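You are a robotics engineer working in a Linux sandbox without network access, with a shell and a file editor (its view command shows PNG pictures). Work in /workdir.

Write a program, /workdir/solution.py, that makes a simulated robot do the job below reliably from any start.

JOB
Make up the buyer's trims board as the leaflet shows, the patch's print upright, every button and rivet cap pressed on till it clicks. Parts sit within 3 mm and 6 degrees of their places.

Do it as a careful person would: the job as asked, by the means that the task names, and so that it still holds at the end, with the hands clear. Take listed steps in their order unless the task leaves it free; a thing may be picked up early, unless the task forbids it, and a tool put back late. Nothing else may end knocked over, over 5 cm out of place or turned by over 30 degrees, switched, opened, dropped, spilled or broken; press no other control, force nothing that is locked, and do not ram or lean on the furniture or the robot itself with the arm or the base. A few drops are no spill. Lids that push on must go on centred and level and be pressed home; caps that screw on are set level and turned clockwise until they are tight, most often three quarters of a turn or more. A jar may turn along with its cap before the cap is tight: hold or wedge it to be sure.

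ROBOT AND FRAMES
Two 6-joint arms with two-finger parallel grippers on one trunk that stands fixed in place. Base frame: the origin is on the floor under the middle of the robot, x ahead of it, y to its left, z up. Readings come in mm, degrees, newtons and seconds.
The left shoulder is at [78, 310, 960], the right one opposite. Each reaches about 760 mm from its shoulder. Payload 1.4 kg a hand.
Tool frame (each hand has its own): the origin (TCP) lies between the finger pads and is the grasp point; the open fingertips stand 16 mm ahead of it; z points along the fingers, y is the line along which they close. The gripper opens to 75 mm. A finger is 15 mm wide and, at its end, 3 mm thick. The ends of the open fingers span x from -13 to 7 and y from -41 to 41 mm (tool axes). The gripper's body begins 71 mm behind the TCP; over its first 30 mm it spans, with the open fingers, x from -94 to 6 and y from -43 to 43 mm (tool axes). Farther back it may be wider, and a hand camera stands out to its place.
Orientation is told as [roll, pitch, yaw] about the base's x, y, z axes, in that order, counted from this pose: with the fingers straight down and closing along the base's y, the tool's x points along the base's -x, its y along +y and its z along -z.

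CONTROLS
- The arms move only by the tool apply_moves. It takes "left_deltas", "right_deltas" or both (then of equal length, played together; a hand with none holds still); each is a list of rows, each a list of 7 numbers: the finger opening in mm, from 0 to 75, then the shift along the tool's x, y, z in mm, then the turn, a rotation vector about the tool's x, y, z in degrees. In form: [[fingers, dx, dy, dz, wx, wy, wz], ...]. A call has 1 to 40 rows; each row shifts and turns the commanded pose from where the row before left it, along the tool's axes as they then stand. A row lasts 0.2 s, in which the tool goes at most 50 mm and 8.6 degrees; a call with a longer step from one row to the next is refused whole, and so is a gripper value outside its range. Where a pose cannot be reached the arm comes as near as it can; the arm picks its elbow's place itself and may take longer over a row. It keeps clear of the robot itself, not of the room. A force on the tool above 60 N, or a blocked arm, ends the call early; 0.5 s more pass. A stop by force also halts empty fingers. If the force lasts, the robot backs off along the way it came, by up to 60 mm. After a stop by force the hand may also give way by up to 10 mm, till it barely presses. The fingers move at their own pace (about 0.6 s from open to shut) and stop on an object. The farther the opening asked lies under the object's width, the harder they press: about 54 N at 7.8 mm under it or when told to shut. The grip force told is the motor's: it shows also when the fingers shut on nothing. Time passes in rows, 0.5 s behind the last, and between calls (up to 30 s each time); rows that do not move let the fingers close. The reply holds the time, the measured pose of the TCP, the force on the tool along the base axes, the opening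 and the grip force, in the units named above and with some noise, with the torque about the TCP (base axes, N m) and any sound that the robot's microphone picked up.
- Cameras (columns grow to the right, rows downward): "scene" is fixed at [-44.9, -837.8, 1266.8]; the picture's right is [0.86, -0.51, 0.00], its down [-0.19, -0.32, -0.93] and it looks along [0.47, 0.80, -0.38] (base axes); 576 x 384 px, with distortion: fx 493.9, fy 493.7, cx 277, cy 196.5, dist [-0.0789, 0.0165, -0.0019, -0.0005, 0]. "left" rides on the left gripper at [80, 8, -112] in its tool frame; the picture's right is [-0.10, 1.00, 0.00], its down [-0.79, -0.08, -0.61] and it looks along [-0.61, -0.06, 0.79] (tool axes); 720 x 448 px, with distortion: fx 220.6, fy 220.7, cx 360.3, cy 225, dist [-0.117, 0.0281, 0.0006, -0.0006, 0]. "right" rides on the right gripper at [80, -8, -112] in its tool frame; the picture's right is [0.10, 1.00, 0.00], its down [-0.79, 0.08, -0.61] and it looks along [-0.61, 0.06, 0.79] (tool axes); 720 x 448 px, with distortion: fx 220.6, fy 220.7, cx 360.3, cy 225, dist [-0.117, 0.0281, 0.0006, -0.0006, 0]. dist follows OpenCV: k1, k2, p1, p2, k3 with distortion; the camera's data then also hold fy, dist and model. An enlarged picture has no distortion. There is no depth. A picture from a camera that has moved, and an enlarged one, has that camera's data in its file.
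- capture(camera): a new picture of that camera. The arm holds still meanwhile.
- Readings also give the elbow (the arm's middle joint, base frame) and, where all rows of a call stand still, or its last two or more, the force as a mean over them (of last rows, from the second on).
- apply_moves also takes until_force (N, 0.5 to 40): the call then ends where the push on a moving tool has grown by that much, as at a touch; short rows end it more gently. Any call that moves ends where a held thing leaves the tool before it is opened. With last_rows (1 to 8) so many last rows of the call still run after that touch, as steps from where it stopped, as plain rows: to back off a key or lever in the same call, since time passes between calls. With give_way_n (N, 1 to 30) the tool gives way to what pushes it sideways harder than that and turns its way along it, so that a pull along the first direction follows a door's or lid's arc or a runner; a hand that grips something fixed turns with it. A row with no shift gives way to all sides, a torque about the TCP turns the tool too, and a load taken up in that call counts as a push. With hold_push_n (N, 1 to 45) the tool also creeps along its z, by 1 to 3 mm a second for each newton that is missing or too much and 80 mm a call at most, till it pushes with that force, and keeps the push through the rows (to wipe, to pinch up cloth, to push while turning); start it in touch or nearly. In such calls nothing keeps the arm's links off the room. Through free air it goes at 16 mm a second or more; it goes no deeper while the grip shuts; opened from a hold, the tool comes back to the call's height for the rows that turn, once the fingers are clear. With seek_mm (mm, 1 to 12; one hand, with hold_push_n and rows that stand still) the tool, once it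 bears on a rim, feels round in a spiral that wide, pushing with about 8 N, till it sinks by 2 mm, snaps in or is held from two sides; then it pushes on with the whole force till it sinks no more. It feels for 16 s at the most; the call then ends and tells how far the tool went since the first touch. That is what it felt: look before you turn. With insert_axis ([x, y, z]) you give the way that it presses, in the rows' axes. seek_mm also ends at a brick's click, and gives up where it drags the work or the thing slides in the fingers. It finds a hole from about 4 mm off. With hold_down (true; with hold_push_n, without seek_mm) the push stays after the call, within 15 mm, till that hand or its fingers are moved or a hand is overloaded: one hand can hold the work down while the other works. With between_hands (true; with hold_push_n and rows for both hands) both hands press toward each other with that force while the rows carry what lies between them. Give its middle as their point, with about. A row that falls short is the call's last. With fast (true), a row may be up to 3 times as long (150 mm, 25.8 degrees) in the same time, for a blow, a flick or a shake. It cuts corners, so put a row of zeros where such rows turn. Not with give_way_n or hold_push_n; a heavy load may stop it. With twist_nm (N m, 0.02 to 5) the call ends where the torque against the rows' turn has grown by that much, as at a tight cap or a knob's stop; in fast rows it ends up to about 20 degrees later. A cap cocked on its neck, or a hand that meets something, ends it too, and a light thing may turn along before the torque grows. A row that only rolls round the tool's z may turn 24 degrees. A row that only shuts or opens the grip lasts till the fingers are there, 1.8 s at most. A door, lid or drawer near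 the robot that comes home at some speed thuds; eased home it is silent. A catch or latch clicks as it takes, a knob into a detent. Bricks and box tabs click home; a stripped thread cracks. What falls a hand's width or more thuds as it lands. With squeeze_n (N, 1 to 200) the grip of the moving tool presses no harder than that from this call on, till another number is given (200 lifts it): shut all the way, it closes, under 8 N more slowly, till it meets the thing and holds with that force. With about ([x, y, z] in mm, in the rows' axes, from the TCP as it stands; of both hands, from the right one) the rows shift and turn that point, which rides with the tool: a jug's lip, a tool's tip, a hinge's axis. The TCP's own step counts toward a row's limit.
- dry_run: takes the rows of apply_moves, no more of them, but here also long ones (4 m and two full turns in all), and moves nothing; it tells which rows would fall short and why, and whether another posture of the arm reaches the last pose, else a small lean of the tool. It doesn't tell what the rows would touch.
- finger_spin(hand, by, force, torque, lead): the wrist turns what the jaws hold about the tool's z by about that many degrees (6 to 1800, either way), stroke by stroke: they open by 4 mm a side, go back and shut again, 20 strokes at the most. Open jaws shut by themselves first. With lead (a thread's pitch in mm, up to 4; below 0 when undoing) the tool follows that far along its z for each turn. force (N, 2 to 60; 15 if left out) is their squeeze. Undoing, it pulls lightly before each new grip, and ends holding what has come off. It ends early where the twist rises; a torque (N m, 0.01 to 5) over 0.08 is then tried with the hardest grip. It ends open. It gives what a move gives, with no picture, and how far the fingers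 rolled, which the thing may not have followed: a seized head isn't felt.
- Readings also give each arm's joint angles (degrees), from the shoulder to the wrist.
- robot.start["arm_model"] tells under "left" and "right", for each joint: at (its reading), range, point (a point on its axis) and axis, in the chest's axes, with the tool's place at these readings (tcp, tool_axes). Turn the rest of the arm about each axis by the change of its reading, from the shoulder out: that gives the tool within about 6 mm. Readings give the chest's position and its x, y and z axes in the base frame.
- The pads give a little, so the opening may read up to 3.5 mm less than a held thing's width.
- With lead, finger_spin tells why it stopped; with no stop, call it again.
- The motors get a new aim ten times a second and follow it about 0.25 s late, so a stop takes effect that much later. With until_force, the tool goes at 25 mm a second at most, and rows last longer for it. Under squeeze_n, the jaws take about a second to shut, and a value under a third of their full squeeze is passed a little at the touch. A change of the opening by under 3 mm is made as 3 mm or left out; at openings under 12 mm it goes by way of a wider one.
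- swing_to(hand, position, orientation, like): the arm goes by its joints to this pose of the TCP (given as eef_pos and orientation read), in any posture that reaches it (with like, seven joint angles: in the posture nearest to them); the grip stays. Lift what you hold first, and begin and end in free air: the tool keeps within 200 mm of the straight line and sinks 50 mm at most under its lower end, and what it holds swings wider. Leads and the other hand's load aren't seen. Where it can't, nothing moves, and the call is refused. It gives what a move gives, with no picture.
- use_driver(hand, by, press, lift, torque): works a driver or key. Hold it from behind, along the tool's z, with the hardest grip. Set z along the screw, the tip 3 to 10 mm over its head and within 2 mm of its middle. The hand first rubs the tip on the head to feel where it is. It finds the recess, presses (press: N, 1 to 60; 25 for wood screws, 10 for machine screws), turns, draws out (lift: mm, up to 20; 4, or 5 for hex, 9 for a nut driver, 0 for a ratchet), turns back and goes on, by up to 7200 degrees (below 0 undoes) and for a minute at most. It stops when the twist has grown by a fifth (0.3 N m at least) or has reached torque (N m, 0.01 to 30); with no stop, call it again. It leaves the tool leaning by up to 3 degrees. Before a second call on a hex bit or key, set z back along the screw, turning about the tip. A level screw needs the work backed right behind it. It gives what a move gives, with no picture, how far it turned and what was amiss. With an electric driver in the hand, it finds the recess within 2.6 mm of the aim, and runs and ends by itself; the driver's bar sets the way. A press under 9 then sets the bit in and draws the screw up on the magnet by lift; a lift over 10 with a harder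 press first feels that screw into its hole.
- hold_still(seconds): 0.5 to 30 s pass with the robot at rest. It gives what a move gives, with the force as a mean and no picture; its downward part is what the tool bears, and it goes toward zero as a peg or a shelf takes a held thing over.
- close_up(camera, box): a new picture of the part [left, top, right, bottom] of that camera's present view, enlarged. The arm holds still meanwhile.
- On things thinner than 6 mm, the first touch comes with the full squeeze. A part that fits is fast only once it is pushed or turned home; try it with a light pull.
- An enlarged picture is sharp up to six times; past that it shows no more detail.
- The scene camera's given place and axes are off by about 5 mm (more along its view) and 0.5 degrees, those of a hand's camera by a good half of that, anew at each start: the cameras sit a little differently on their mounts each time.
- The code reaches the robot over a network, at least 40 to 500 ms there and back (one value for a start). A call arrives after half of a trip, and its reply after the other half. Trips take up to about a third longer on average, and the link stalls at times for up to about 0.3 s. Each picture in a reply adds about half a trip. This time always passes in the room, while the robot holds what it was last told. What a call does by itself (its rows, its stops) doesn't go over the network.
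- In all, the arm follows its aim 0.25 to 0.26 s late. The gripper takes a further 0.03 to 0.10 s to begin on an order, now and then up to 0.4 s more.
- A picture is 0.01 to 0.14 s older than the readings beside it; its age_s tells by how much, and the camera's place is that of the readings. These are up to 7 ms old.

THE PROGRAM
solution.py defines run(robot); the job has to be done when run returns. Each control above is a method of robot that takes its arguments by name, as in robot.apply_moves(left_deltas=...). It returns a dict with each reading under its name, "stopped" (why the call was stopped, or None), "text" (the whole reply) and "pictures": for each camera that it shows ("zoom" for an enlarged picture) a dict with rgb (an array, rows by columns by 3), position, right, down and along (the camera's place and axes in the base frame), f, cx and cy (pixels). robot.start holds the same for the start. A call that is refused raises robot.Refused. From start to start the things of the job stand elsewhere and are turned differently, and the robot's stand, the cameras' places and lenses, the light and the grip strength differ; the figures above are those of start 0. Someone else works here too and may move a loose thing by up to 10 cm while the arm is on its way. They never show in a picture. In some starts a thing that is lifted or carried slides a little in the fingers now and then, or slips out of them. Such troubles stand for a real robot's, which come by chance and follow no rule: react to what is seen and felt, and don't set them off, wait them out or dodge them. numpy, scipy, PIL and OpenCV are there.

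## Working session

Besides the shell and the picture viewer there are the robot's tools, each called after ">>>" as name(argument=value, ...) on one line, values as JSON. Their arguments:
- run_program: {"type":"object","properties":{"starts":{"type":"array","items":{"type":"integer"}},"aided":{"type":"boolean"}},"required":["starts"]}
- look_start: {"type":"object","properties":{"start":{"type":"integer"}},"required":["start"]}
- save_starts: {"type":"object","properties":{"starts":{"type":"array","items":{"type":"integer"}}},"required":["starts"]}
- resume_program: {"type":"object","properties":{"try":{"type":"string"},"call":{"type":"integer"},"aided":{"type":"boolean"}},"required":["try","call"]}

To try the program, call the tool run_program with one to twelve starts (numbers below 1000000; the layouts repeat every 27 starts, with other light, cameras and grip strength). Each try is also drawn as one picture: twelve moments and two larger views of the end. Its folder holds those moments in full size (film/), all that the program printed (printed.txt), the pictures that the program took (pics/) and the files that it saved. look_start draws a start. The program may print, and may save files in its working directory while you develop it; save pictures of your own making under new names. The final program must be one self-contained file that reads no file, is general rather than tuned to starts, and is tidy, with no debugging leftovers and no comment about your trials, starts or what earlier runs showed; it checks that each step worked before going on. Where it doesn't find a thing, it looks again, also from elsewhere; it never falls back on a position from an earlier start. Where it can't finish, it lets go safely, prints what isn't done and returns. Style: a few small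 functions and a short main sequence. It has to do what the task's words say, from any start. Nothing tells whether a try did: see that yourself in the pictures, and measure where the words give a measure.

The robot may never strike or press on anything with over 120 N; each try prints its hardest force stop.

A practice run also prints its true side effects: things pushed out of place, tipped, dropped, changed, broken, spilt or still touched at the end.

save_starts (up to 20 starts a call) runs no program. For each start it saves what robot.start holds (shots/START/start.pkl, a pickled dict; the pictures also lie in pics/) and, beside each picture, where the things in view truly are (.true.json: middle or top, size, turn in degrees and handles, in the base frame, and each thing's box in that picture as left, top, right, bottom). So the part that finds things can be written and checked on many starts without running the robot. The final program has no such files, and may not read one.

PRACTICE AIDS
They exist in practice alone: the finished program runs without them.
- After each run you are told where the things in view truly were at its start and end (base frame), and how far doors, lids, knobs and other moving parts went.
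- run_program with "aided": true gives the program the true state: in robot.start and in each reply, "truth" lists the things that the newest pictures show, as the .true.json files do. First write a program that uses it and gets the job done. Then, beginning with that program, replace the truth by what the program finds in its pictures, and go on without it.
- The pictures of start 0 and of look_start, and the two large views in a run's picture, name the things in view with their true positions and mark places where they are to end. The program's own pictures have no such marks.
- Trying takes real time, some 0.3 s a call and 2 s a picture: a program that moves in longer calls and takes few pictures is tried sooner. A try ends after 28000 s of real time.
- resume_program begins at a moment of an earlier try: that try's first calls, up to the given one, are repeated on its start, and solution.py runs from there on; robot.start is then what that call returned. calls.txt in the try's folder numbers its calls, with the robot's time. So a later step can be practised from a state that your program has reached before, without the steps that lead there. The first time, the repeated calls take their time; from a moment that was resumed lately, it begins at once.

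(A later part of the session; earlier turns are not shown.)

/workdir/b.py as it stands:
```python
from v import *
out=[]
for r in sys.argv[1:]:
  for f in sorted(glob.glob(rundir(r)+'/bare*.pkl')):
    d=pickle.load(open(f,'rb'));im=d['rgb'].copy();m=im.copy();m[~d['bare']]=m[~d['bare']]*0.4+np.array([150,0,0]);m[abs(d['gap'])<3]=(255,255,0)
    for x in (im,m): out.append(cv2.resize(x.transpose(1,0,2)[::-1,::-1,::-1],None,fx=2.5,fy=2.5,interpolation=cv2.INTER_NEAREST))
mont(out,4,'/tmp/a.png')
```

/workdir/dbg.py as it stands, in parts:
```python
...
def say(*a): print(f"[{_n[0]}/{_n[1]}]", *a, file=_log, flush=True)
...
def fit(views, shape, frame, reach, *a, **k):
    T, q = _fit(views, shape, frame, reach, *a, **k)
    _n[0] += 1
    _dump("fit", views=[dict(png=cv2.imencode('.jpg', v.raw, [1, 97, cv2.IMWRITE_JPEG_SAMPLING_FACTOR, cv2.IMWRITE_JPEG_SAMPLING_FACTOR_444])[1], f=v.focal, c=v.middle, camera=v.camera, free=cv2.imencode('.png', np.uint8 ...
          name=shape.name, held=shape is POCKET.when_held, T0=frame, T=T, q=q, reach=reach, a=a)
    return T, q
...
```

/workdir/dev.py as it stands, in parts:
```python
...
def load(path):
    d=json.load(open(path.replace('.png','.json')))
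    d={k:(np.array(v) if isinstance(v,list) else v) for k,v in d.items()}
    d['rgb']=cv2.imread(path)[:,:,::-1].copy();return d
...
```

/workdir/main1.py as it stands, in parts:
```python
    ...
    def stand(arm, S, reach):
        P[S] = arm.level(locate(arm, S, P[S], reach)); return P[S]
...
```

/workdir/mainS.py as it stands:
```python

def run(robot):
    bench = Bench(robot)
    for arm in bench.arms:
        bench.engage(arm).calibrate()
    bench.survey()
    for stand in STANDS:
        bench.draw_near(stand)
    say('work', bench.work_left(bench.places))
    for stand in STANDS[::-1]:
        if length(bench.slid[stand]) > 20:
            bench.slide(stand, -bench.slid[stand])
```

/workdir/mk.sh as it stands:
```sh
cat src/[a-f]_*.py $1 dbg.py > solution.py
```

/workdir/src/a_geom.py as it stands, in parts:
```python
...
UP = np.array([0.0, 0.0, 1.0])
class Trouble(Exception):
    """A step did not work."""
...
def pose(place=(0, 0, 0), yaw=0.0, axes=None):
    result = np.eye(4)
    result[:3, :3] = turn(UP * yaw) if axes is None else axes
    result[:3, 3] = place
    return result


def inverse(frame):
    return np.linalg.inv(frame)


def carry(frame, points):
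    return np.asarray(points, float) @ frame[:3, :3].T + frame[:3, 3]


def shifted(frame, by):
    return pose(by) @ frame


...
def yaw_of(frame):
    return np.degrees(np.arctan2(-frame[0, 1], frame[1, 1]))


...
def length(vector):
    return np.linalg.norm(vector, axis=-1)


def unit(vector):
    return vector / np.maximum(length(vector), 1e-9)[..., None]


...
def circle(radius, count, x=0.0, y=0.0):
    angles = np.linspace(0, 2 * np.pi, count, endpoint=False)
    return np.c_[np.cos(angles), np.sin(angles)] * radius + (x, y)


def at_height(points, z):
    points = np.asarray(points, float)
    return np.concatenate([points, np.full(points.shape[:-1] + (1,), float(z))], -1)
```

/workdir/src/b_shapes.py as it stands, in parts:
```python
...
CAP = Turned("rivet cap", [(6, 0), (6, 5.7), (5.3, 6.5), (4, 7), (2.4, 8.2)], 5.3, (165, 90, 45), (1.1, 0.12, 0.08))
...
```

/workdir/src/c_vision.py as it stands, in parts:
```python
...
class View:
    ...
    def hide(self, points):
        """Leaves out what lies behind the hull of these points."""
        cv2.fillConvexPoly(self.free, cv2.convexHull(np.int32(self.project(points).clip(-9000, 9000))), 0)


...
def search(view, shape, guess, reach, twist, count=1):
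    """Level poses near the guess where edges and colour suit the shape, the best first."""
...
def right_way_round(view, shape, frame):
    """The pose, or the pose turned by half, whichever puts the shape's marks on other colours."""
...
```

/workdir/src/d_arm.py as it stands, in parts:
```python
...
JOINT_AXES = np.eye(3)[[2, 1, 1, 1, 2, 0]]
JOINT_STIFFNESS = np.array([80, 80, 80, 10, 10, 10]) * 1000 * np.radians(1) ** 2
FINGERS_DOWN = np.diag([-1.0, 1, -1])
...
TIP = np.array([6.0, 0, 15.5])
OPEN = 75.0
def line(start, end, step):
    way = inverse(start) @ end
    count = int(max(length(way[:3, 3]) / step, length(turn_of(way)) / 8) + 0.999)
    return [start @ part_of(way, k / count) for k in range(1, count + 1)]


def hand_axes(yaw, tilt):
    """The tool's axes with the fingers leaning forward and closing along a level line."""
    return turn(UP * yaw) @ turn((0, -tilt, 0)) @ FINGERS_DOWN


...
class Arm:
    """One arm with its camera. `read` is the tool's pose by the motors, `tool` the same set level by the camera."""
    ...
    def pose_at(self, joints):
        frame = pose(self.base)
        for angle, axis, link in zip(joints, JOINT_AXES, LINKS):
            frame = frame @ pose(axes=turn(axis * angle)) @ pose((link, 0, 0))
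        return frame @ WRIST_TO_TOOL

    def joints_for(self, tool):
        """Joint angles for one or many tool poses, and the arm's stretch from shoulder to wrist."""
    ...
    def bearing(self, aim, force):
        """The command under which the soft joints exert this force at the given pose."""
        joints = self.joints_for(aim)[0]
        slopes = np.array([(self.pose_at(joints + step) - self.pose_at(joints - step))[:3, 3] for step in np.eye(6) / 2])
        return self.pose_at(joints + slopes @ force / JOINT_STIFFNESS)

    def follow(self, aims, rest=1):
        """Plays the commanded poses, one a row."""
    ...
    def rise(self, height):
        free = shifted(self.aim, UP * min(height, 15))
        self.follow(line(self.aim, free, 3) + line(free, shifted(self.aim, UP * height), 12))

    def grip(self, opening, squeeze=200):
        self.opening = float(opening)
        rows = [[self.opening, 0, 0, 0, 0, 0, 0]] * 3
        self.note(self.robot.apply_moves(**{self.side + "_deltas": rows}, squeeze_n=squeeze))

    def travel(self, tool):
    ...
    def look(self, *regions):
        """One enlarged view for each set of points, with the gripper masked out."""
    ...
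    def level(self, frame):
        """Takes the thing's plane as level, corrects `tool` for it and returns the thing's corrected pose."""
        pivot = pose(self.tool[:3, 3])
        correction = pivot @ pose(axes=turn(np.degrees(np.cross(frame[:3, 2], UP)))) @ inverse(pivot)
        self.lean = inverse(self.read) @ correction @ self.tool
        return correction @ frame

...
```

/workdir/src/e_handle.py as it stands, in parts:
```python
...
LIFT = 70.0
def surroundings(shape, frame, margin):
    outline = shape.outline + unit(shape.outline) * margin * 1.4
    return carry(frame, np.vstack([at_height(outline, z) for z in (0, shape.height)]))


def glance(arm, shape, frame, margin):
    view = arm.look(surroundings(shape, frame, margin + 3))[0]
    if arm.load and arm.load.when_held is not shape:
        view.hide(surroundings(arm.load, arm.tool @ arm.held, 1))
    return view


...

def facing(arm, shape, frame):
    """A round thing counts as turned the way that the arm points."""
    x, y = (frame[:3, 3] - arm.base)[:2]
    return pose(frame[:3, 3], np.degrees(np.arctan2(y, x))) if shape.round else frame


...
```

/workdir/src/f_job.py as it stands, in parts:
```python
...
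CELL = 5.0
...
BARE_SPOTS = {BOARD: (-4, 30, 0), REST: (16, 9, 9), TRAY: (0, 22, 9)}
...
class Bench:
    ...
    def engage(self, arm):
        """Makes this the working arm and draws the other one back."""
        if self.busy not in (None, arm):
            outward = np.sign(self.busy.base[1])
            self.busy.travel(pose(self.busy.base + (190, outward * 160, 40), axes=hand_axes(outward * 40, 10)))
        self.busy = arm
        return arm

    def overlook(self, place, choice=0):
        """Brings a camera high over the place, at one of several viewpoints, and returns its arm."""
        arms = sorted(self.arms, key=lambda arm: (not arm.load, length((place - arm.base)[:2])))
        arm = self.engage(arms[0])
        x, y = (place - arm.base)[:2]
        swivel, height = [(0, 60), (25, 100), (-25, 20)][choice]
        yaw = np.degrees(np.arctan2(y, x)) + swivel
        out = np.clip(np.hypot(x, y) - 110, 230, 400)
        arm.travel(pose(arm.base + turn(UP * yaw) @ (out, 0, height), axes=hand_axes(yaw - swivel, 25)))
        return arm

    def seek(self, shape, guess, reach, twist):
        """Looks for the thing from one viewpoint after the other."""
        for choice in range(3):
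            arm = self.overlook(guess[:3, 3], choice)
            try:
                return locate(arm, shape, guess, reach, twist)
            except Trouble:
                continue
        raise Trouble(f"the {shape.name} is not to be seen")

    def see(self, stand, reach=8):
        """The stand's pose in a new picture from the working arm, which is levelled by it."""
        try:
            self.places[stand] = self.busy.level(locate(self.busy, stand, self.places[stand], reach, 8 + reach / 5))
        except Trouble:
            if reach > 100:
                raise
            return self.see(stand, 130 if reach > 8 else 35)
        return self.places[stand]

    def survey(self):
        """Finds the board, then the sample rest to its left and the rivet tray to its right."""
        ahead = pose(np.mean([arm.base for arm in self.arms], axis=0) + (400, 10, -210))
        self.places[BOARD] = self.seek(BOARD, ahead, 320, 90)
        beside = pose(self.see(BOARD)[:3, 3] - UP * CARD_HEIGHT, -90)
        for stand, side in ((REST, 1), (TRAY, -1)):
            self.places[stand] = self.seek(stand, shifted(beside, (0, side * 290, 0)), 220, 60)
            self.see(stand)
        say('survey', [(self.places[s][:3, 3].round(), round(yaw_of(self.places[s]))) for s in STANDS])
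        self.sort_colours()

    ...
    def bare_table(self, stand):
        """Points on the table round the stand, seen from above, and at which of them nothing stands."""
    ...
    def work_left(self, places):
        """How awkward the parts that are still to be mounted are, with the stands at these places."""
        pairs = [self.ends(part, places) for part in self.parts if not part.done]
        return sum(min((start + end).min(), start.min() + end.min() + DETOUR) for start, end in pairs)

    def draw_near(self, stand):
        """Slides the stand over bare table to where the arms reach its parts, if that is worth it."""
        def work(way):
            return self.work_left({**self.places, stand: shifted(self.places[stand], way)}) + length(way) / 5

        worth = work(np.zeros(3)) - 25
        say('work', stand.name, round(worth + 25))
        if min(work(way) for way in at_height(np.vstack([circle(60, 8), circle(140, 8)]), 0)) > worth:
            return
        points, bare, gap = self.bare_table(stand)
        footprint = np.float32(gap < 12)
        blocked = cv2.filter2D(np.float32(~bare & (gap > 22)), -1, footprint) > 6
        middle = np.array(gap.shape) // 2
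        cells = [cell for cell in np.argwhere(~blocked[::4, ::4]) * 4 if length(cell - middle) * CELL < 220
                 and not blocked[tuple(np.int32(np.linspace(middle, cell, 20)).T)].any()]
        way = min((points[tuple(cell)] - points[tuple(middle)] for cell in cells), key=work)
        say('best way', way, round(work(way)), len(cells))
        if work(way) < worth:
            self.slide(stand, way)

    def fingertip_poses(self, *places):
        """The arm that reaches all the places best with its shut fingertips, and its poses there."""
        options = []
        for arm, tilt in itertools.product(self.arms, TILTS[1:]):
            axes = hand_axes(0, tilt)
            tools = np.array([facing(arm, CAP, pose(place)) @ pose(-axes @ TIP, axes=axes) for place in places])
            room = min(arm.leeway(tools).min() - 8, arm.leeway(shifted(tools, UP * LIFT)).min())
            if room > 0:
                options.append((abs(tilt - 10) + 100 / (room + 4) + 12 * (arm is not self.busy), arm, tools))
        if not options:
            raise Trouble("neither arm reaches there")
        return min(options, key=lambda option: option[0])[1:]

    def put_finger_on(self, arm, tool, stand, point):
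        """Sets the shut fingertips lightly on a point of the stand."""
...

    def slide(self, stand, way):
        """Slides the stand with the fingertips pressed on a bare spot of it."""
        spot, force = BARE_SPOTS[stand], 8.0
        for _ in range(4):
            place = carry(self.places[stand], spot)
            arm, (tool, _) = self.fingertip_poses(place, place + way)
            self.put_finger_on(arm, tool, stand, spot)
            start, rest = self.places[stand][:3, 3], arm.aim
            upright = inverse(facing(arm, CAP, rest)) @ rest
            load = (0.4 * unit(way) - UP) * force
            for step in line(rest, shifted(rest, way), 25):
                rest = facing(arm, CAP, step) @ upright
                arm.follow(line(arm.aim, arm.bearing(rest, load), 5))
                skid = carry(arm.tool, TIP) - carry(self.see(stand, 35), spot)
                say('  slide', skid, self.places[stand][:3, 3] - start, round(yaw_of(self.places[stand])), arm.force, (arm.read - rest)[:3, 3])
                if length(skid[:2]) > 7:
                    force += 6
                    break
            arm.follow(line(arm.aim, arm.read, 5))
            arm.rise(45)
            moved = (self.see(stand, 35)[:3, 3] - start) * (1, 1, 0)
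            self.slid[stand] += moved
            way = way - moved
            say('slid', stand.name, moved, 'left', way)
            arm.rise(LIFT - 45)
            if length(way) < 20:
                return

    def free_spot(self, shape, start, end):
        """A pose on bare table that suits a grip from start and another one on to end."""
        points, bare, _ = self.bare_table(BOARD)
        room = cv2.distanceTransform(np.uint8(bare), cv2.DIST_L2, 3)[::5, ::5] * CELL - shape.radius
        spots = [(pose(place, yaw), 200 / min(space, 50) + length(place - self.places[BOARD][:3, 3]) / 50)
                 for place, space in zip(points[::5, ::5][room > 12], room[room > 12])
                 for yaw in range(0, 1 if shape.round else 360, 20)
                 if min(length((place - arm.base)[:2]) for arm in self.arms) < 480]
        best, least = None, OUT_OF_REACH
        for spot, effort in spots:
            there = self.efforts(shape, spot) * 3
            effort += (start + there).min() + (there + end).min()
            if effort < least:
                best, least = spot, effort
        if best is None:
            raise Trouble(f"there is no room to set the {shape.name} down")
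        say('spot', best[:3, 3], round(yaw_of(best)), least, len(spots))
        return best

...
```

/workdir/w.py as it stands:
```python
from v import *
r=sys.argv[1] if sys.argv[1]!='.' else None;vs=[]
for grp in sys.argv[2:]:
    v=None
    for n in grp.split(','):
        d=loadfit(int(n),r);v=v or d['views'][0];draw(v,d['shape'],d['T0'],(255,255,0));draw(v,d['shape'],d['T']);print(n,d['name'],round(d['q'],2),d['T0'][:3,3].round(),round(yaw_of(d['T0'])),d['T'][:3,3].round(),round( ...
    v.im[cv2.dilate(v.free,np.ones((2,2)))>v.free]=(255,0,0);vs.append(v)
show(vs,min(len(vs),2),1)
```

View /tmp/b.png

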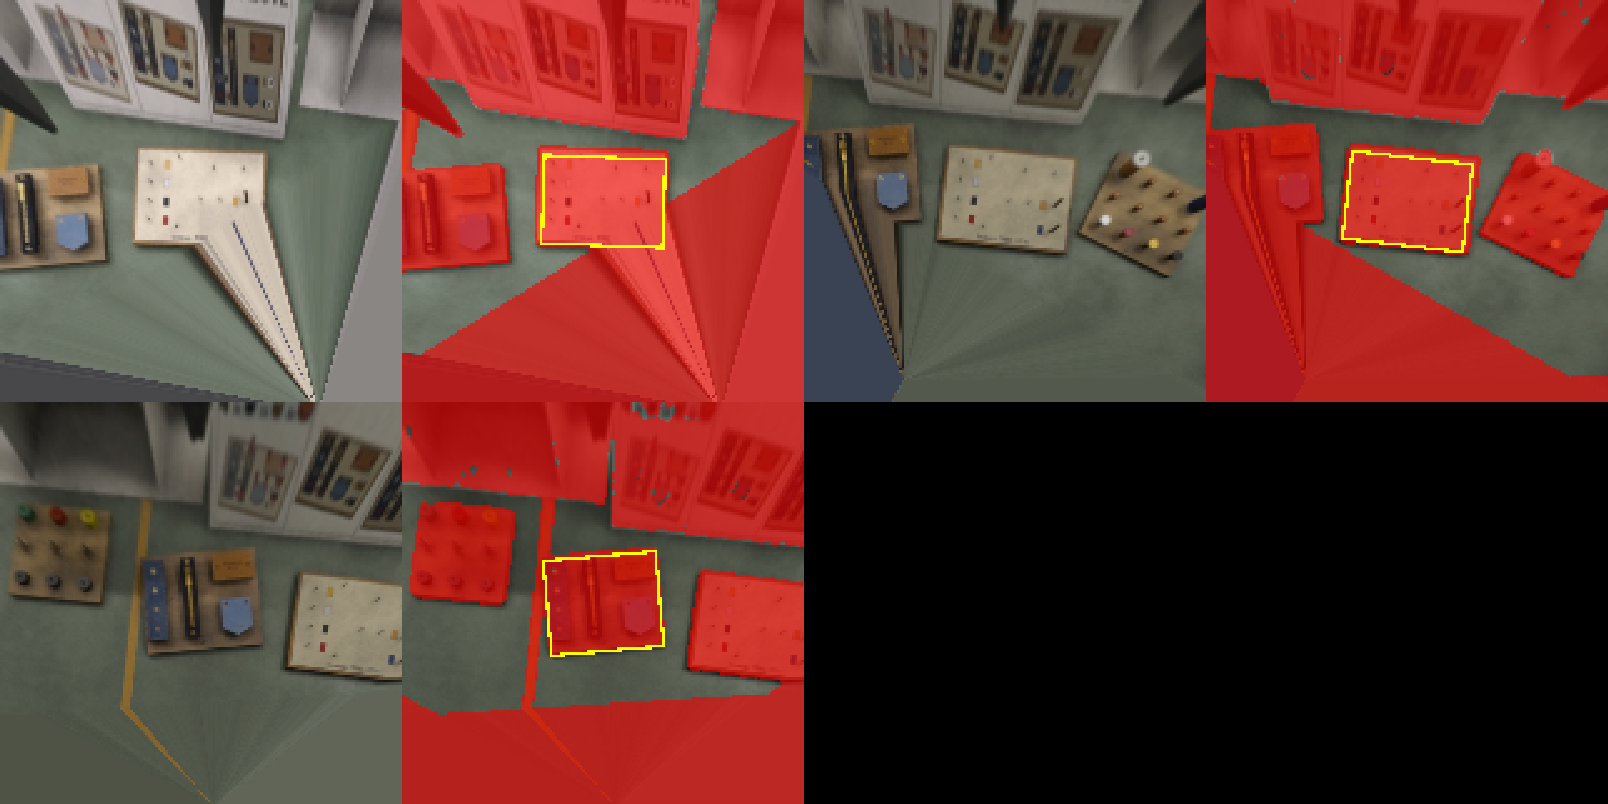

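View /tmp/c.png

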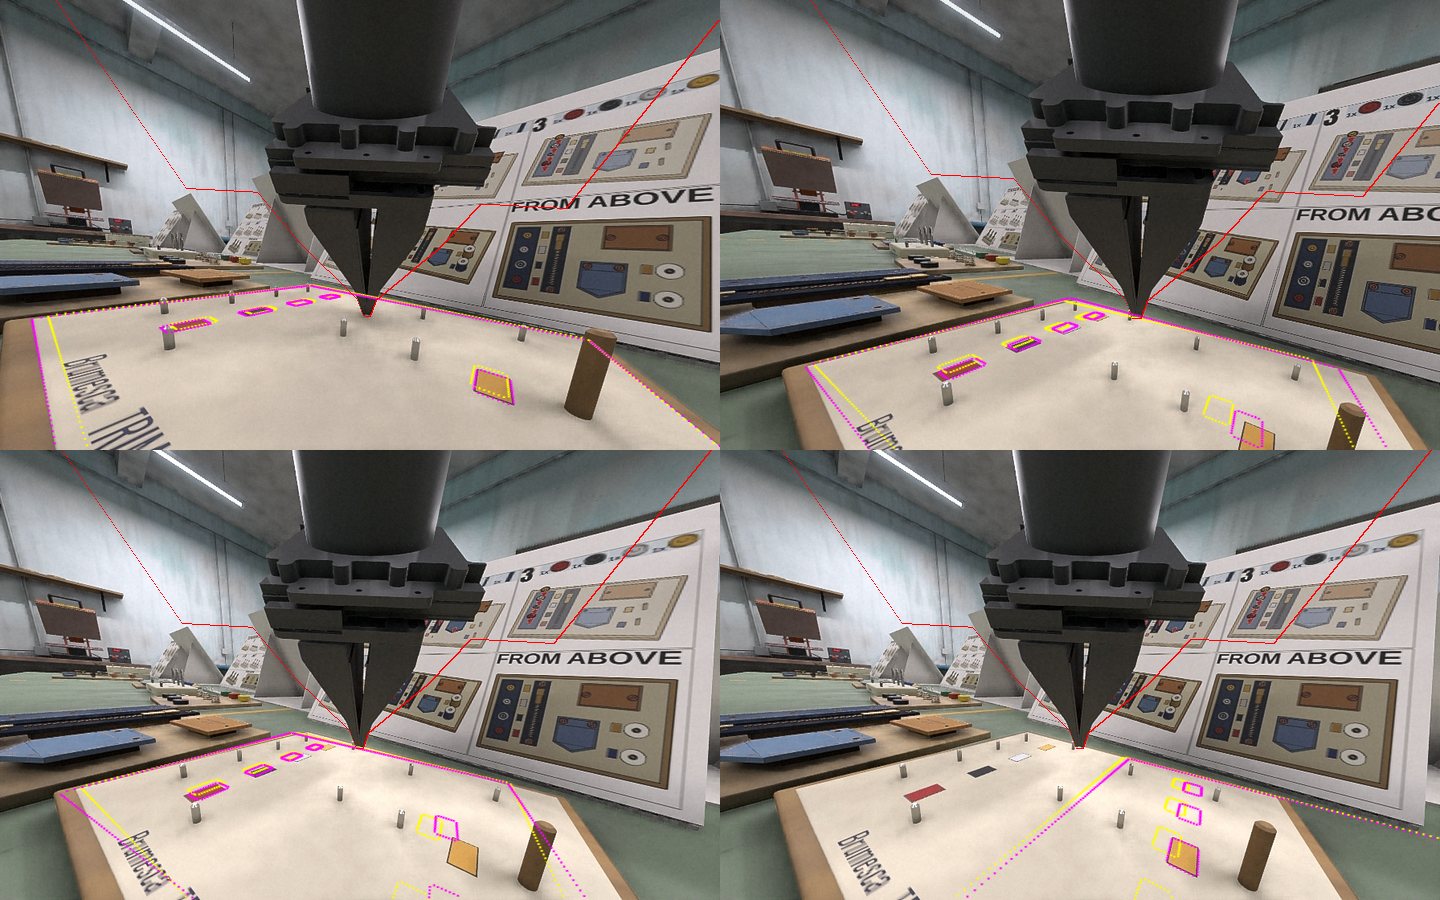

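View /tmp/a.png

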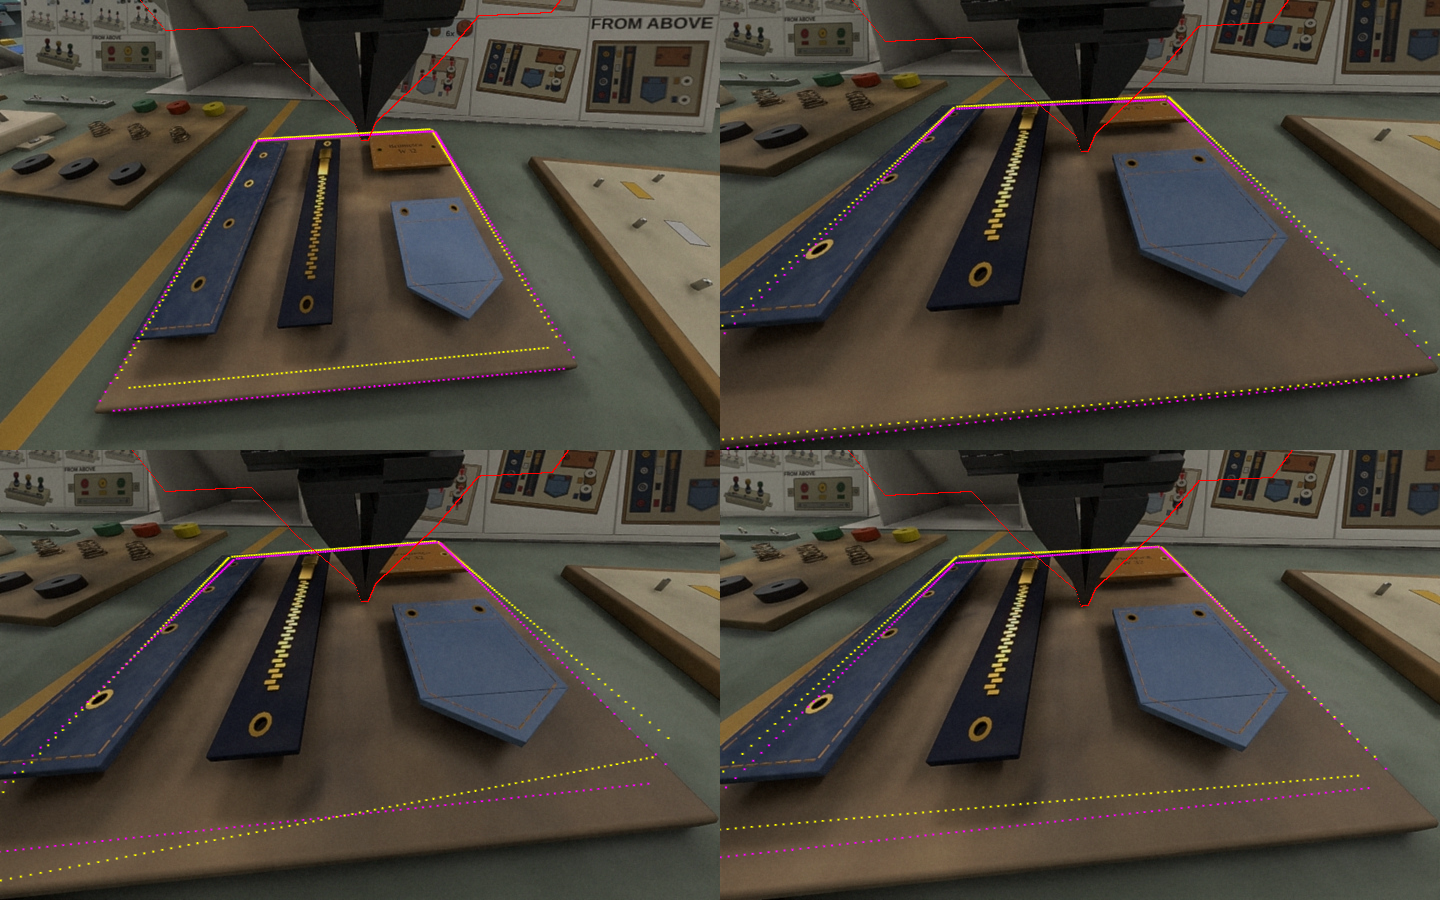

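```bash
cd /workdir && cat > ed.py <<'E'
import glob
def rep(a,b,n=1):
    hits=[f for f in sorted(glob.glob('/workdir/src/*.py')) if a in open(f).read()]
    assert len(hits)==1,(hits,a)
    s=open(hits[0]).read();assert s.count(a)==n,(s.count(a),a)
    open(hits[0],'w').write(s.replace(a,b))
def block(start,end,b):
    hits=[f for f in sorted(glob.glob('/workdir/src/*.py')) if start in open(f).read()]
    assert len(hits)==1,(hits,start)
    s=open(hits[0]).read();assert s.count(start)==1;i=s.index(start);j=s.index(end,i+1) if end else len(s)
    open(hits[0],'w').write(s[:i]+b+s[j:])
E
python3 - <<'E'
from ed import *
block('def glance(','def facing(','''def glance(arm, shape, frame, margin, covers=()):
    """A view of the thing, without the hand's load and the other things that may cover it."""
    view = arm.look(surroundings(shape, frame, margin + 3))[0]
    if arm.load and arm.load.when_held is not shape:
        view.hide(surroundings(arm.load, arm.tool @ arm.held, 1))
    for points in covers:
        view.hide(points)
    return view


def candidates(arm, shape, guess, reach, twist, covers):
    """Places where the thing may lie, each with a view that shows it well."""
    view = glance(arm, shape, guess, reach, covers)
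    if reach < max(shape.width / 4, 10):
        yield guess, view
    for frame in search(view, shape, guess, max(reach, 8), twist, 4):
        yield frame, view if reach < shape.width else glance(arm, shape, frame, 15, covers)


def locate(arm, shape, guess, reach, twist=8, covers=()):
    """The thing's pose, looked for within reach of the guess and turned from it by twist at most."""
    slack = (10, 10, 10, 0.01, 0.01, 0.01) if shape.round else (30, 30, 30, 3, 3, 20)
    span = min(reach, shape.width / 4, 12)
    best, best_quality = None, 0.6
    for frame, view in candidates(arm, shape, guess, reach, twist, covers):
        frame, quality = fit([view], shape, frame, span, slack)
        if quality < 0.75 and not shape.round:
            frame, quality = fit([view], shape, frame, span, slack)
        if twist >= 90:
            frame, quality = fit([view], shape, right_way_round(view, shape, frame), 3, slack)
        if quality > best_quality:
            best, best_quality = frame, quality
        if quality > 0.75:
            break
    if best is None:
        raise Trouble(f"the {shape.name} is not where it was expected")
    return best


''')
block('    def overlook(','    def seek(','''    def overlook(self, place, choice=0):
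        """Brings a camera high over the place, at one of several viewpoints, and returns its arm."""
        arms = sorted(self.arms, key=lambda arm: (not arm.load, length((place - arm.base)[:2])))
        arm = self.engage(arms[0])
        ahead, aside, height = [(210, 0, 50), (280, 90, 20), (260, -90, 0)][choice]
        viewpoint = arm.base + (ahead, np.clip(place[1] + aside - arm.base[1], -300, 300), height)
        x, y = (place - viewpoint)[:2]
        arm.travel(pose(viewpoint, axes=hand_axes(np.degrees(np.arctan2(y, max(x, 0) + 150)), 12)))
        return arm

''')
block('    def see(','    def survey(','''    def see(self, stand, reach=8):
        """The stand's pose in a new picture from the working arm, which is levelled by it."""
        guess = self.places[stand]
        covers = [surroundings(part.shape, guess @ part.slot, 2) for part in self.parts
                  if part.stand is stand and reach < 100]
        try:
            self.places[stand] = self.busy.level(locate(self.busy, stand, guess, reach, 8 + reach / 5, covers))
        except Trouble:
            if reach > 100:
                raise
            return self.see(stand, 130 if reach > 8 else 35)
        return self.places[stand]

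''')
rep('''        blocked = cv2.filter2D(np.float32(~bare & (gap > 22)), -1, footprint) > 6
''','''        obstacles = cv2.morphologyEx(np.float32(~bare & (gap > 22)), cv2.MORPH_OPEN, np.ones((6, 6)))
        blocked = cv2.filter2D(obstacles, -1, footprint) > 6
''')
E
sh mk.sh mainS.py && python3 -c "import solution"; cat > lg.sh <<'E'
grep -v '^ \|^Trace\|^$\|^During' $(ls -d /workdir/runs/*$1 | tail -1)/log.txt | cut -c1-${2:-200}
E
```

```text
(no output)
```

>>> run_program(starts=[3,7])

```text
start 3: the program ran to its end; ended at 284 s after 179 calls; force stops 0; side effects: trims sample rest is still touched; picture: runs/030_start3/film.png
truly, at the start (base frame, mm): trims board middle [590.0, -61.0, 750.0], turned -93.0 degrees; button fly sample middle [549.0, 328.0, 750.0], turned -85.0 degrees; zip sample middle [555.0, 263.0, 752.0], turned -85.0 degrees; waistband patch middle [613.0, 184.0, 750.0], turned -85.0 degrees; pocket sample middle [521.0, 176.0, 750.0], turned -85.0 degrees; sample spool middle [549.0, -286.0, 758.0], turned -93.0 degrees; sample spool middle [540.0, -436.0, 758.0], turned -93.0 degrees; fly button middle [433.0, -380.0, 753.0], turned -93.0 degrees; fly button middle [439.0, -280.0, 753.0], turned -93.0 degrees; fly button middle [430.0, -430.0, 753.0], turned -93.0 degrees; fly button middle [436.0, -330.0, 753.0], turned -93.0 degrees; rivet cap middle [494.0, -283.0, 752.0], turned -93.0 degrees; rivet cap middle [491.0, -333.0, 752.0], turned -93.0 degrees; rivet cap middle [488.0, -383.0, 752.0], turned -93.0 degrees; rivet cap middle [485.0, -433.0, 752.0], turned -93.0 degrees; rivet cap middle [546.0, -336.0, 752.0], turned -93.0 degrees
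truly, at the end (base frame, mm): trims board middle [433.0, -51.0, 750.0], turned -88.0 degrees; button fly sample middle [534.0, 329.0, 750.0], turned -86.0 degrees; zip sample middle [539.0, 265.0, 752.0], turned -86.0 degrees; waistband patch middle [597.0, 185.0, 750.0], turned -86.0 degrees; pocket sample middle [504.0, 178.0, 749.0], turned -86.0 degrees; sample spool middle [549.0, -286.0, 758.0], turned -93.0 degrees; sample spool middle [540.0, -436.0, 758.0], turned -93.0 degrees; fly button middle [433.0, -380.0, 753.0], turned -93.0 degrees; fly button middle [439.0, -280.0, 753.0], turned -93.0 degrees; fly button middle [430.0, -430.0, 753.0], turned -93.0 degrees; fly button middle [436.0, -330.0, 753.0], turned -93.0 degrees; rivet cap middle [494.0, -283.0, 752.0], turned -93.0 degrees; rivet cap middle [491.0, -333.0, 752.0], turned -93.0 degrees; rivet cap middle [488.0, -383.0, 752.0], turned -93.0 degrees; rivet cap middle [485.0, -433.0, 752.0], turned -93.0 degrees; rivet cap middle [546.0, -336.0, 752.0], turned -93.0 degrees
CRASH              ~~~~~~^^^^^^^^^^^^^^^^^^^^^^^^^^^^^^^^^^^^^^^^^^^^^^^^^^^^^^^
  File "solution.py", line 622, in locate
    raise Trouble(f"the {shape.name} is not where it was expected")
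<run_path>.Trouble: the sample rest is not where it was expected

start 7: the program ran to its end; ended at 108 s after 99 calls; force stops 0; side effects: trims sample rest is still touched; picture: runs/030_start7/film.png
truly, at the start (base frame, mm): trims board middle [531.0, 94.0, 753.0], turned -95.0 degrees; button fly sample middle [561.0, 466.0, 753.0], turned -84.0 degrees; zip sample middle [568.0, 402.0, 755.0], turned -84.0 degrees; waistband patch middle [629.0, 324.0, 753.0], turned -84.0 degrees; pocket sample middle [535.0, 314.0, 753.0], turned -84.0 degrees; sample spool middle [586.0, -131.0, 761.0], turned -115.0 degrees; sample spool middle [523.0, -267.0, 761.0], turned -115.0 degrees; fly button middle [444.0, -175.0, 756.0], turned -115.0 degrees; fly button middle [486.0, -85.0, 756.0], turned -115.0 degrees; fly button middle [423.0, -221.0, 756.0], turned -115.0 degrees; fly button middle [465.0, -130.0, 756.0], turned -115.0 degrees; rivet board middle [509.0, -178.0, 744.0], turned -115.0 degrees
truly, at the end (base frame, mm): trims board middle [349.0, 97.0, 753.0], turned -105.0 degrees; button fly sample middle [536.0, 468.0, 753.0], turned -84.0 degrees; zip sample middle [543.0, 403.0, 755.0], turned -84.0 degrees; waistband patch middle [604.0, 325.0, 753.0], turned -84.0 degrees; pocket sample middle [511.0, 315.0, 752.0], turned -84.0 degrees; sample spool middle [586.0, -131.0, 761.0], turned -115.0 degrees; sample spool middle [523.0, -267.0, 761.0], turned -115.0 degrees; fly button middle [444.0, -175.0, 756.0], turned -115.0 degrees; fly button middle [486.0, -85.0, 756.0], turned -115.0 degrees; fly button middle [423.0, -221.0, 756.0], turned -115.0 degrees; fly button middle [465.0, -130.0, 756.0], turned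 -115.0 degrees; rivet cap middle [536.0, -108.0, 755.0], turned -115.0 degrees; rivet cap middle [515.0, -153.0, 755.0], turned -115.0 degrees; rivet cap middle [494.0, -199.0, 755.0], turned -115.0 degrees; rivet cap middle [473.0, -244.0, 755.0], turned -115.0 degrees; rivet cap middle [565.0, -176.0, 755.0], turned -115.0 degrees
CRASH              ~~~~~~^^^^^^^^^^^^^^^^^^^^^^^^^^^^^^^^^^^^^^^^^^^^^^^^^^^^^^^
  File "solution.py", line 622, in locate
    raise Trouble(f"the {shape.name} is not where it was expected")
<run_path>.Trouble: the sample rest is not where it was expected
```

```bash
cd /workdir && sh lg.sh 030_start3 150; sh lg.sh 030_start7 150 | tail -28; python3 b.py 030_start3 030_start7
```

```text
[8/45] survey [(array([591., -62., 745.]), -93), (array([559., 244., 727.]), -86), (array([ 495., -352.,  726.]), -93)]
[8/46] tones [ 5.85  0.1   0.17  6.45  0.01 -0.01  5.25  0.   -0.02  5.66  0.35 -0.04]
[8/46] tones [ 5.23  0.13  0.24  4.78 -0.01 -0.13]
[8/46] work trims board 4283
[9/50] best way [-180.    0.    0.] 1049 40
[11/56]   miss [-7.32 -4.38 -7.53] 7.54
[12/58]   miss [-0.29 -1.68  0.3 ] 1.42
[13/60]   miss [1.14 2.48 1.  ] 2.3
[14/62]   miss [-0.05 -1.59  0.63] 1.34
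[17/65]   slide [-2.21  0.62  1.09] [-7.33 -0.29 -3.37] -91 [7.1 0.8 8.8] [14.77 -1.17  8.16]
[20/67]   slide [-3.86  0.55  1.23] [-27.3    1.07  -3.61] -91 [6.6 1.4 7.8] [15.48  0.25  7.92]
[23/69]   slide [-6.39  0.37  0.87] [-47.07   1.32  -3.45] -90 [ 2.1 -1.4  8.7] [15.37  0.66  8.1 ]
[26/71]   slide [-10.78   0.08   1.25] [-64.57   2.67  -3.65] -89 [6.1 0.1 7.7] [16.03  2.25  7.91]
[27/74] slid trims board [-60.26   3.23  -0.  ] left [-119.74   -3.23    0.  ]
[29/81]   miss [-3.05 -4.14 -2.41] 4.36
[30/83]   miss [ 1.06 -1.11  0.65] 1.3
[31/85]   miss [0.62 0.93 0.92] 0.98
[32/88]   slide [-0.34 -0.11  1.26] [-7.88 -1.55 -5.74] -89 [ 6.4 -1.5 13.1] [18.54 -2.14  7.45]
[35/90]   slide [-0.49  0.05  0.94] [-31.67   0.84  -5.57] -88 [ 7.6  0.4 14.8] [18.22  1.16  7.57]
[38/92]   slide [-0.97  0.11  0.99] [-54.59   1.08  -5.41] -88 [ 7.6  0.8 14.2] [18.93  2.11  7.75]
[41/94]   slide [-1.42  0.2   1.14] [-76.42   2.01  -5.73] -87 [ 7.8 -1.  14.3] [20.49  3.79  7.43]
[44/96]   slide [-1.74  0.43  1.12] [-101.89    2.97   -5.43] -87 [ 6.9  0.3 14.5] [18.55  5.69  7.71]
[45/99] slid trims board [-95.22   6.32  -0.  ] left [-24.51  -9.55   0.  ]
[47/106]   miss [-0.91 -3.23 -0.88] 2.81
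[48/108]   miss [0.8  0.43 1.32] 0.88
[49/111]   slide [-1.7   1.18  0.62] [-4.78 -2.59 -2.71] -87 [ 4.9  1.1 15.4] [9.35 3.08 9.75]
[50/113]   slide [-1.65  1.71  0.84] [-6.43 -3.62 -4.36] -87 [ 8.1  0.8 15.3] [19.28  6.48  8.28]
[51/116] slid trims board [ 0.03 -0.27 -0.  ] left [-24.55  -9.28   0.  ]
[53/123]   miss [-0.62 -2.21  0.43] 1.92
[54/125]   miss [1.68 0.98 2.51] 1.82
[55/127]   miss [-1.54 -0.23  0.01] 1.3
[56/130]   slide [-0.31 -0.29  0.73] [-5.86 -3.03 -3.56] -87 [ 5.8  0.5 16.3] [10.13  1.7   7.26]
[57/132]   slide [-0.19 -0.19  0.91] [-6.21 -3.3  -4.11] -87 [ 8.5  2.4 16.1] [21.34  5.66  6.86]
[58/135] slid trims board [ 0.24 -0.7   0.  ] left [-24.78  -8.58   0.  ]
[58/136] work sample rest 1022
[59/142] best way [-60.   0.   0.] 60 26
[61/148]   miss [-1.79 -3.37 -5.87] 3.73
[62/150]   miss [-3.91  1.34 -3.03] 3.59
[63/152]   miss [ 0.43 -0.1   1.54] 0.63
[64/155]   slide [ 0.08 -0.08  2.06] [-3.8  -1.07 -2.1 ] -86 [ 6.4 -0.6  8.7] [17.94 -3.49 11.19]
[65/157]   slide [-10.     1.6    2.09] [-4.87 -1.97 -2.24] -86 [ 7.4 -1.7  7.5] [26.11 -3.13 10.98]
[69/160] slid sample rest [-0.78  0.81  0.  ] left [-59.22  -0.81   0.  ]
[71/167]   miss [ 1.72 -0.44  1.11] 1.52
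[72/169]   miss [2.26 0.13 0.18] 1.88
[73/171]   miss [ 0.48 -0.06  1.58] 0.66
[74/174]   slide [ 1.5  -0.01  1.91] [-6.89 -1.49 -4.12] -86 [ 5.9 -0.1 12.9] [13.99 -4.17  6.64]
[75/176]   slide [-4.95 -0.28  2.06] [-8.22 -1.05 -4.5 ] -86 [ 9.5 -0.7 14.2] [24.93 -3.26  6.11]
[81/179] Traceback (most recent call last):
<run_path>.Trouble: the sample rest is not where it was expected
<run_path>.Trouble: the sample rest is not where it was expected
[81/179] TIME 217 {'swing_to': 15, 'n_swing_to': 21, 'apply_moves': 149, 'n_apply_moves': 84, 'close_up': 44, 'n_close_up': 74}
[8/45] survey [(array([534., 100., 744.]), -96), (array([573., 373., 730.]), -84), (array([ 509., -175.,  730.]), -114)]
[8/46] tones [ 5.95  0.09  0.2   6.58 -0.    0.01  5.28  0.   -0.    5.72  0.34 -0.02]
[8/46] tones [ 5.05  0.16  0.17  4.76 -0.04 -0.09]
[8/46] work trims board 2246
[9/52] best way [-200.    0.    0.] 1104 42
[11/58]   miss [ -3.8   -7.65 -12.63] 8.27
[12/60]   miss [-1.06  0.3  -0.12] 0.92
[13/63]   slide [0.7  0.   1.37] [-13.25   0.71  -2.09] -96 [ 6.9 -1.8 10.4] [12.72 -3.17 10.29]
[16/65]   slide [ 0.82 -0.15  1.84] [-41.43   1.67  -2.36] -98 [ 2.3 -0.2 11.1] [ 9.69 -2.96 10.02]
[19/67]   slide [ 0.58 -0.26  1.61] [-64.29   1.43  -2.22] -99 [ 3.7 -1.1 11.1] [11.69 -3.75 10.16]
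[22/69]   slide [ 0.67 -0.06  1.59] [-90.01   1.94  -2.1 ] -100 [ 3.7 -0.9 11.2] [10.84 -4.06 10.27]
[25/71]   slide [ 0.17 -0.09  1.94] [-111.56    1.45   -2.35] -101 [ 4.6 -0.5 11.2] [13.87 -4.99 10.05]
[28/73]   slide [ 0.21 -0.18  1.91] [-136.98    1.53   -2.52] -103 [ 3.7 -0.4 11.7] [13.33 -5.79  9.85]
[31/75]   slide [ 0.25 -0.35  1.55] [-160.44    1.95   -2.35] -104 [ 3.4 -0.3 11.8] [14.45 -6.04 10.  ]
[34/77]   slide [ 0.13 -0.07  1.85] [-186.01    1.42   -2.46] -106 [ 3.4 -1.4 11.9] [13.64 -7.53  9.91]
[35/80] slid trims board [-182.97   -0.35   -0.  ] left [-17.03   0.35   0.  ]
[35/81] work sample rest 1083
[36/85] best way [-80.   0.   0.] 95 66
[41/91]   miss [-0.14 -2.65 -0.22] 2.21
[42/93]   miss [-0.98 -0.64 -1.37] 1.08
[43/96]   slide [-0.07  0.14  1.99] [-6.65  0.93 -2.3 ] -84 [ 1.4 -1.5 10.7] [15.79 -1.4  10.04]
[49/99] Traceback (most recent call last):
<run_path>.Trouble: the sample rest is not where it was expected
<run_path>.Trouble: the sample rest is not where it was expected
[49/99] TIME 94 {'swing_to': 13, 'n_swing_to': 17, 'apply_moves': 51, 'n_apply_moves': 38, 'close_up': 23, 'n_close_up': 44}
```

View /tmp/a.png

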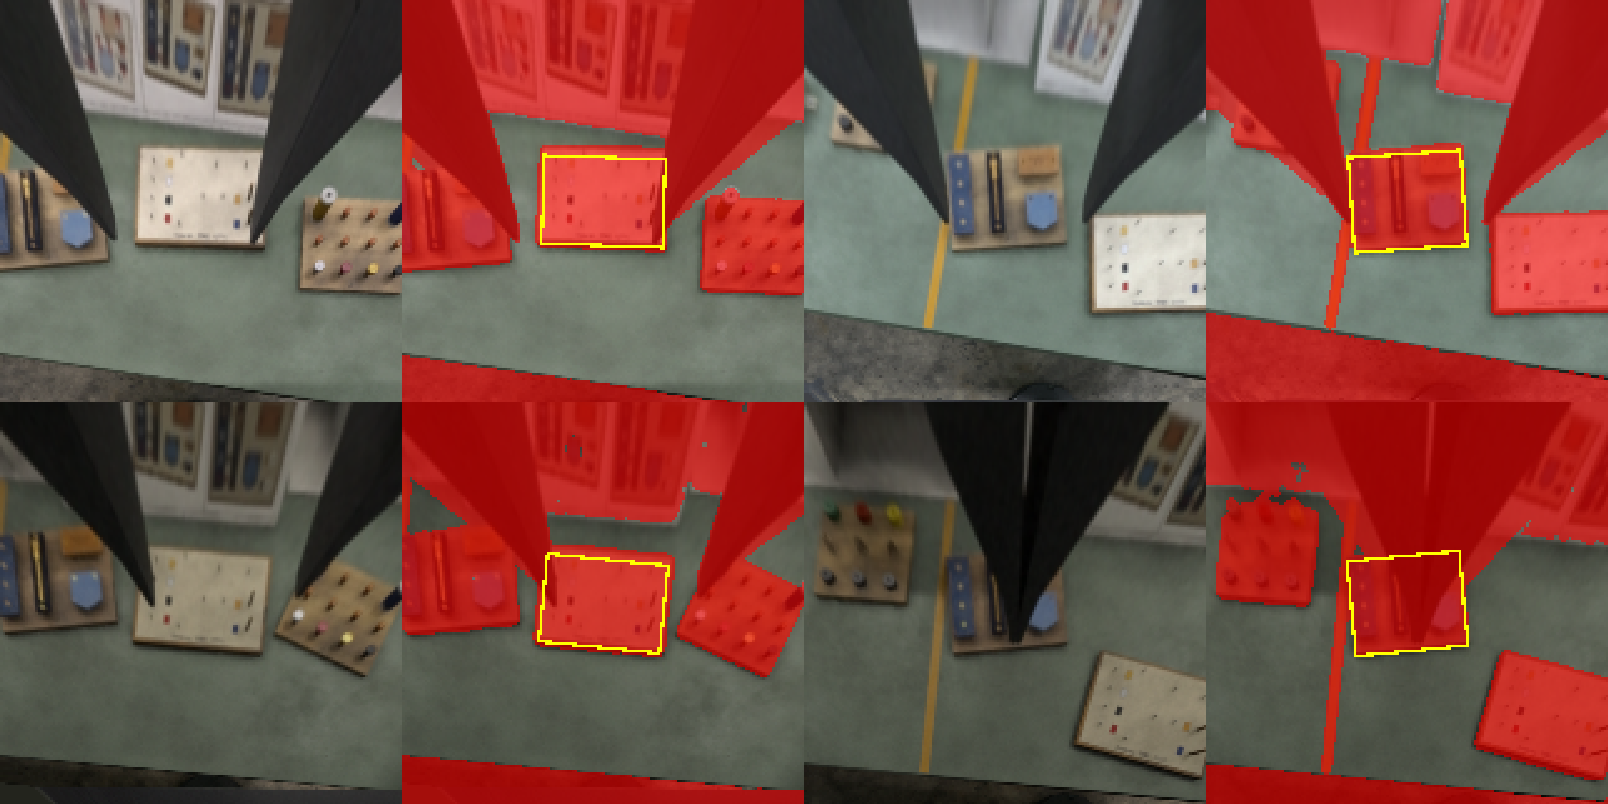

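```bash
cd /workdir && python3 - <<'E'
import pickle,numpy as np
s=pickle.load(open('shots/0/start.pkl','rb'))
m=s['arm_model']['left']
for k,v in m.items(): print(k,v)
exec(''.join(open(f).read() for f in sorted(__import__('glob').glob('src/[a-d]_*.py'))))
class R: start=s
a=Arm(R,'left');print(a.joints_for(a.read), s['left_joint angles'])
E
grep -h -i "short\|reach" runs/*/log.txt | cut -c1-400 | head -5; grep -h -i "joints allow" -r runs/*/log.txt runs/*/printed.txt | head -2 | cut -c1-500
```

```text
at [-28.63, 5.2, 0.0, 94.37, 80.14, 90.71, -28.46]
range [[-148.0, 173.0], [-88.0, 118.0], [0.0, 0.0], [2.0, 175.0], [-88.0, 88.0], [2.0, 178.0], [-118.0, 118.0]]
point [[60.0, 300.0, -40.9], [77.6, 309.6, 0.0], [77.6, 309.6, 0.0], [98.6, 321.0, 262.9], [319.4, 441.6, 281.3], [354.4, 460.7, 207.5], [319.6, 442.3, 172.0]]
axis [[0.0, 0.0, -1.0], [-0.4792, 0.8777, 0.0], [0.0, 0.0, 0.0], [-0.4792, 0.8777, 0.0], [-0.4792, 0.8777, 0.0], [0.8777, 0.4792, 0.0051], [0.0015, -0.0133, 0.9999]]
slides [False, False, False, False, False, False, False]
tcp [275.4, 443.9, 41.1]
tool_axes [[-1.0, -0.0031, 0.0014], [-0.0031, 0.9999, 0.0133], [-0.0015, 0.0133, -0.9999]]
(array([ 28.65021467, -84.80217951,  80.5974622 ,  93.91150179,
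         0.75101859,  28.45283454]), np.float64(393.7707522955148)) [-28.6, 5.2, 0.0, 94.4, 80.1, 90.7, -28.5]
    self.places[stand] = self.busy.level(locate(self.busy, stand, self.places[stand], reach, 8 + reach / 5))
    return self.see(stand, 130 if reach > 8 else 35)
    self.places[stand] = self.busy.level(locate(self.busy, stand, self.places[stand], reach, 8 + reach / 5))
    self.places[stand] = self.busy.level(locate(self.busy, stand, self.places[stand], reach, 8 + reach / 5))
    self.places[stand] = self.busy.level(locate(self.busy, stand, self.places[stand], reach, 8 + reach / 5))
right joints allow a turn about the tool's z of: [120.0, -120.0]
left joints allow a turn about the tool's z of: [150.0, -90.0]
```

```bash
cd /workdir && python3 - <<'E'
from ed import *
rep('''JOINT_STIFFNESS =''','''JOINT_RANGES = np.array([(-145, 145), (-175, 27), (12, 170), (-70, 101), (-85, 85), (-117, 117)]).T
JOINT_STIFFNESS =''')
rep("return self.pose_at(joints + slopes @ force / JOINT_STIFFNESS)","return self.pose_at((joints + slopes @ force / JOINT_STIFFNESS).clip(*JOINT_RANGES))")
block('    def draw_near(','    def fingertip_poses(','''    def free_ways(self, stand):
        """The shifts by which the stand can slide over bare table."""
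        points, bare, gap = self.bare_table(stand)
        obstacles = cv2.morphologyEx(np.float32(~bare & (gap > 22)), cv2.MORPH_OPEN, np.ones((5, 5)))
        blocked = cv2.filter2D(obstacles, -1, np.float32(gap < 15)) > 6
        middle = np.array(gap.shape) // 2
        return [points[tuple(cell)] - points[tuple(middle)] for cell in np.argwhere(~blocked[::4, ::4]) * 4
                if length(cell - middle) * CELL < 230 and not blocked[tuple(np.int32(np.linspace(middle, cell, 20)).T)].any()]

    def draw_near(self, stand):
        """Slides the stand to where the arms reach its parts, if that is worth it."""
        def work(way):
            return self.work_left({**self.places, stand: shifted(self.places[stand], way)}) + length(way) / 5

        worth = work(np.zeros(3)) - 25
        say('work', stand.name, round(worth + 25))
        if min(work(way) for way in at_height(np.vstack([circle(60, 8), circle(140, 8)]), 0)) < worth:
            self.slide(stand, min(self.free_ways(stand), key=work))

    def put_back(self, stand):
        if length(self.slid[stand]) > 25:
            self.slide(stand, min(self.free_ways(stand), key=lambda way: length(way + self.slid[stand])))

''')
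block('    def slide(','    def free_spot(','''    def slide(self, stand, way):
        """Slides the stand with the fingertips pressed on a bare spot of it, harder if they skid."""
        spot = BARE_SPOTS[stand]
        say('slide', stand.name, way)
        for force in (13, 19, 25, 25):
            if length(way) < 18:
                return
            place = carry(self.places[stand], spot)
            arm, (tool, _) = self.fingertip_poses(place, place + way)
            self.put_finger_on(arm, tool, stand, spot)
            start, rest = self.places[stand][:3, 3], arm.aim
            upright = inverse(facing(arm, CAP, rest)) @ rest
            for step in line(rest, shifted(rest, way + 40 * unit(way)), 15):
                tip = carry(arm.tool, TIP)
                arm.follow(line(arm.aim, arm.bearing(facing(arm, CAP, step) @ upright, (unit(way) / 2 - UP) * force), 6))
                self.places[stand] = shifted(self.places[stand], carry(arm.tool, TIP) - tip)
                skid = carry(arm.tool, TIP) - carry(self.see(stand, 35), spot)
                say('  slide', skid, self.places[stand][:3, 3] - start, round(yaw_of(self.places[stand])), arm.force)
                if length(skid[:2]) > 6 or (self.places[stand][:3, 3] - start) @ unit(way) > length(way) - 3:
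                    break
            arm.follow(line(arm.aim, arm.read, 5))
            arm.rise(45)
            moved = (self.see(stand, 35)[:3, 3] - start) * (1, 1, 0)
            self.slid[stand] += moved
            way = way - moved
            say('slid', stand.name, moved, 'left', way)
            arm.rise(LIFT - 45)

''')
rep('''        if length(bench.slid[stand]) > 20:
            bench.slide(stand, -bench.slid[stand])
''','''        bench.put_back(stand)
''')
rep('''        x, y = (place - viewpoint)[:2]
''','''        x, y = (place - viewpoint)[:2]
        if arm.opening < OPEN and not arm.load:
            arm.grip(OPEN)
''')
E
python3 - <<'E'
s=open('/workdir/mainS.py').read()
s=s[:s.index("        if length(bench.slid")]+"        bench.put_back(stand)\n"
open('/workdir/mainS.py','w').write(s)
E
python3 w.py 030_start7 37,38 39 40 41 42 43
```

```text
37 sample rest 0.57 [574. 371. 730.] -85 [572. 381. 726.] -85 1.2
38 sample rest 0.65 [572. 381. 726.] -85 [571. 384. 730.] -85 1.4
39 sample rest 0.66 [578. 387. 730.] -85 [571. 385. 730.] -85 0.7
40 sample rest 0.65 [571. 385. 730.] -85 [571. 384. 730.] -85 1.1
41 sample rest 0.95 [571. 382. 730.] -85 [571. 385. 728.] -85 1.1
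42 sample rest 0.94 [571. 385. 728.] -85 [571. 385. 728.] -85 0.1
43 sample rest 0.97 [571. 386. 728.] -85 [564. 386. 726.] -84 1.0
```

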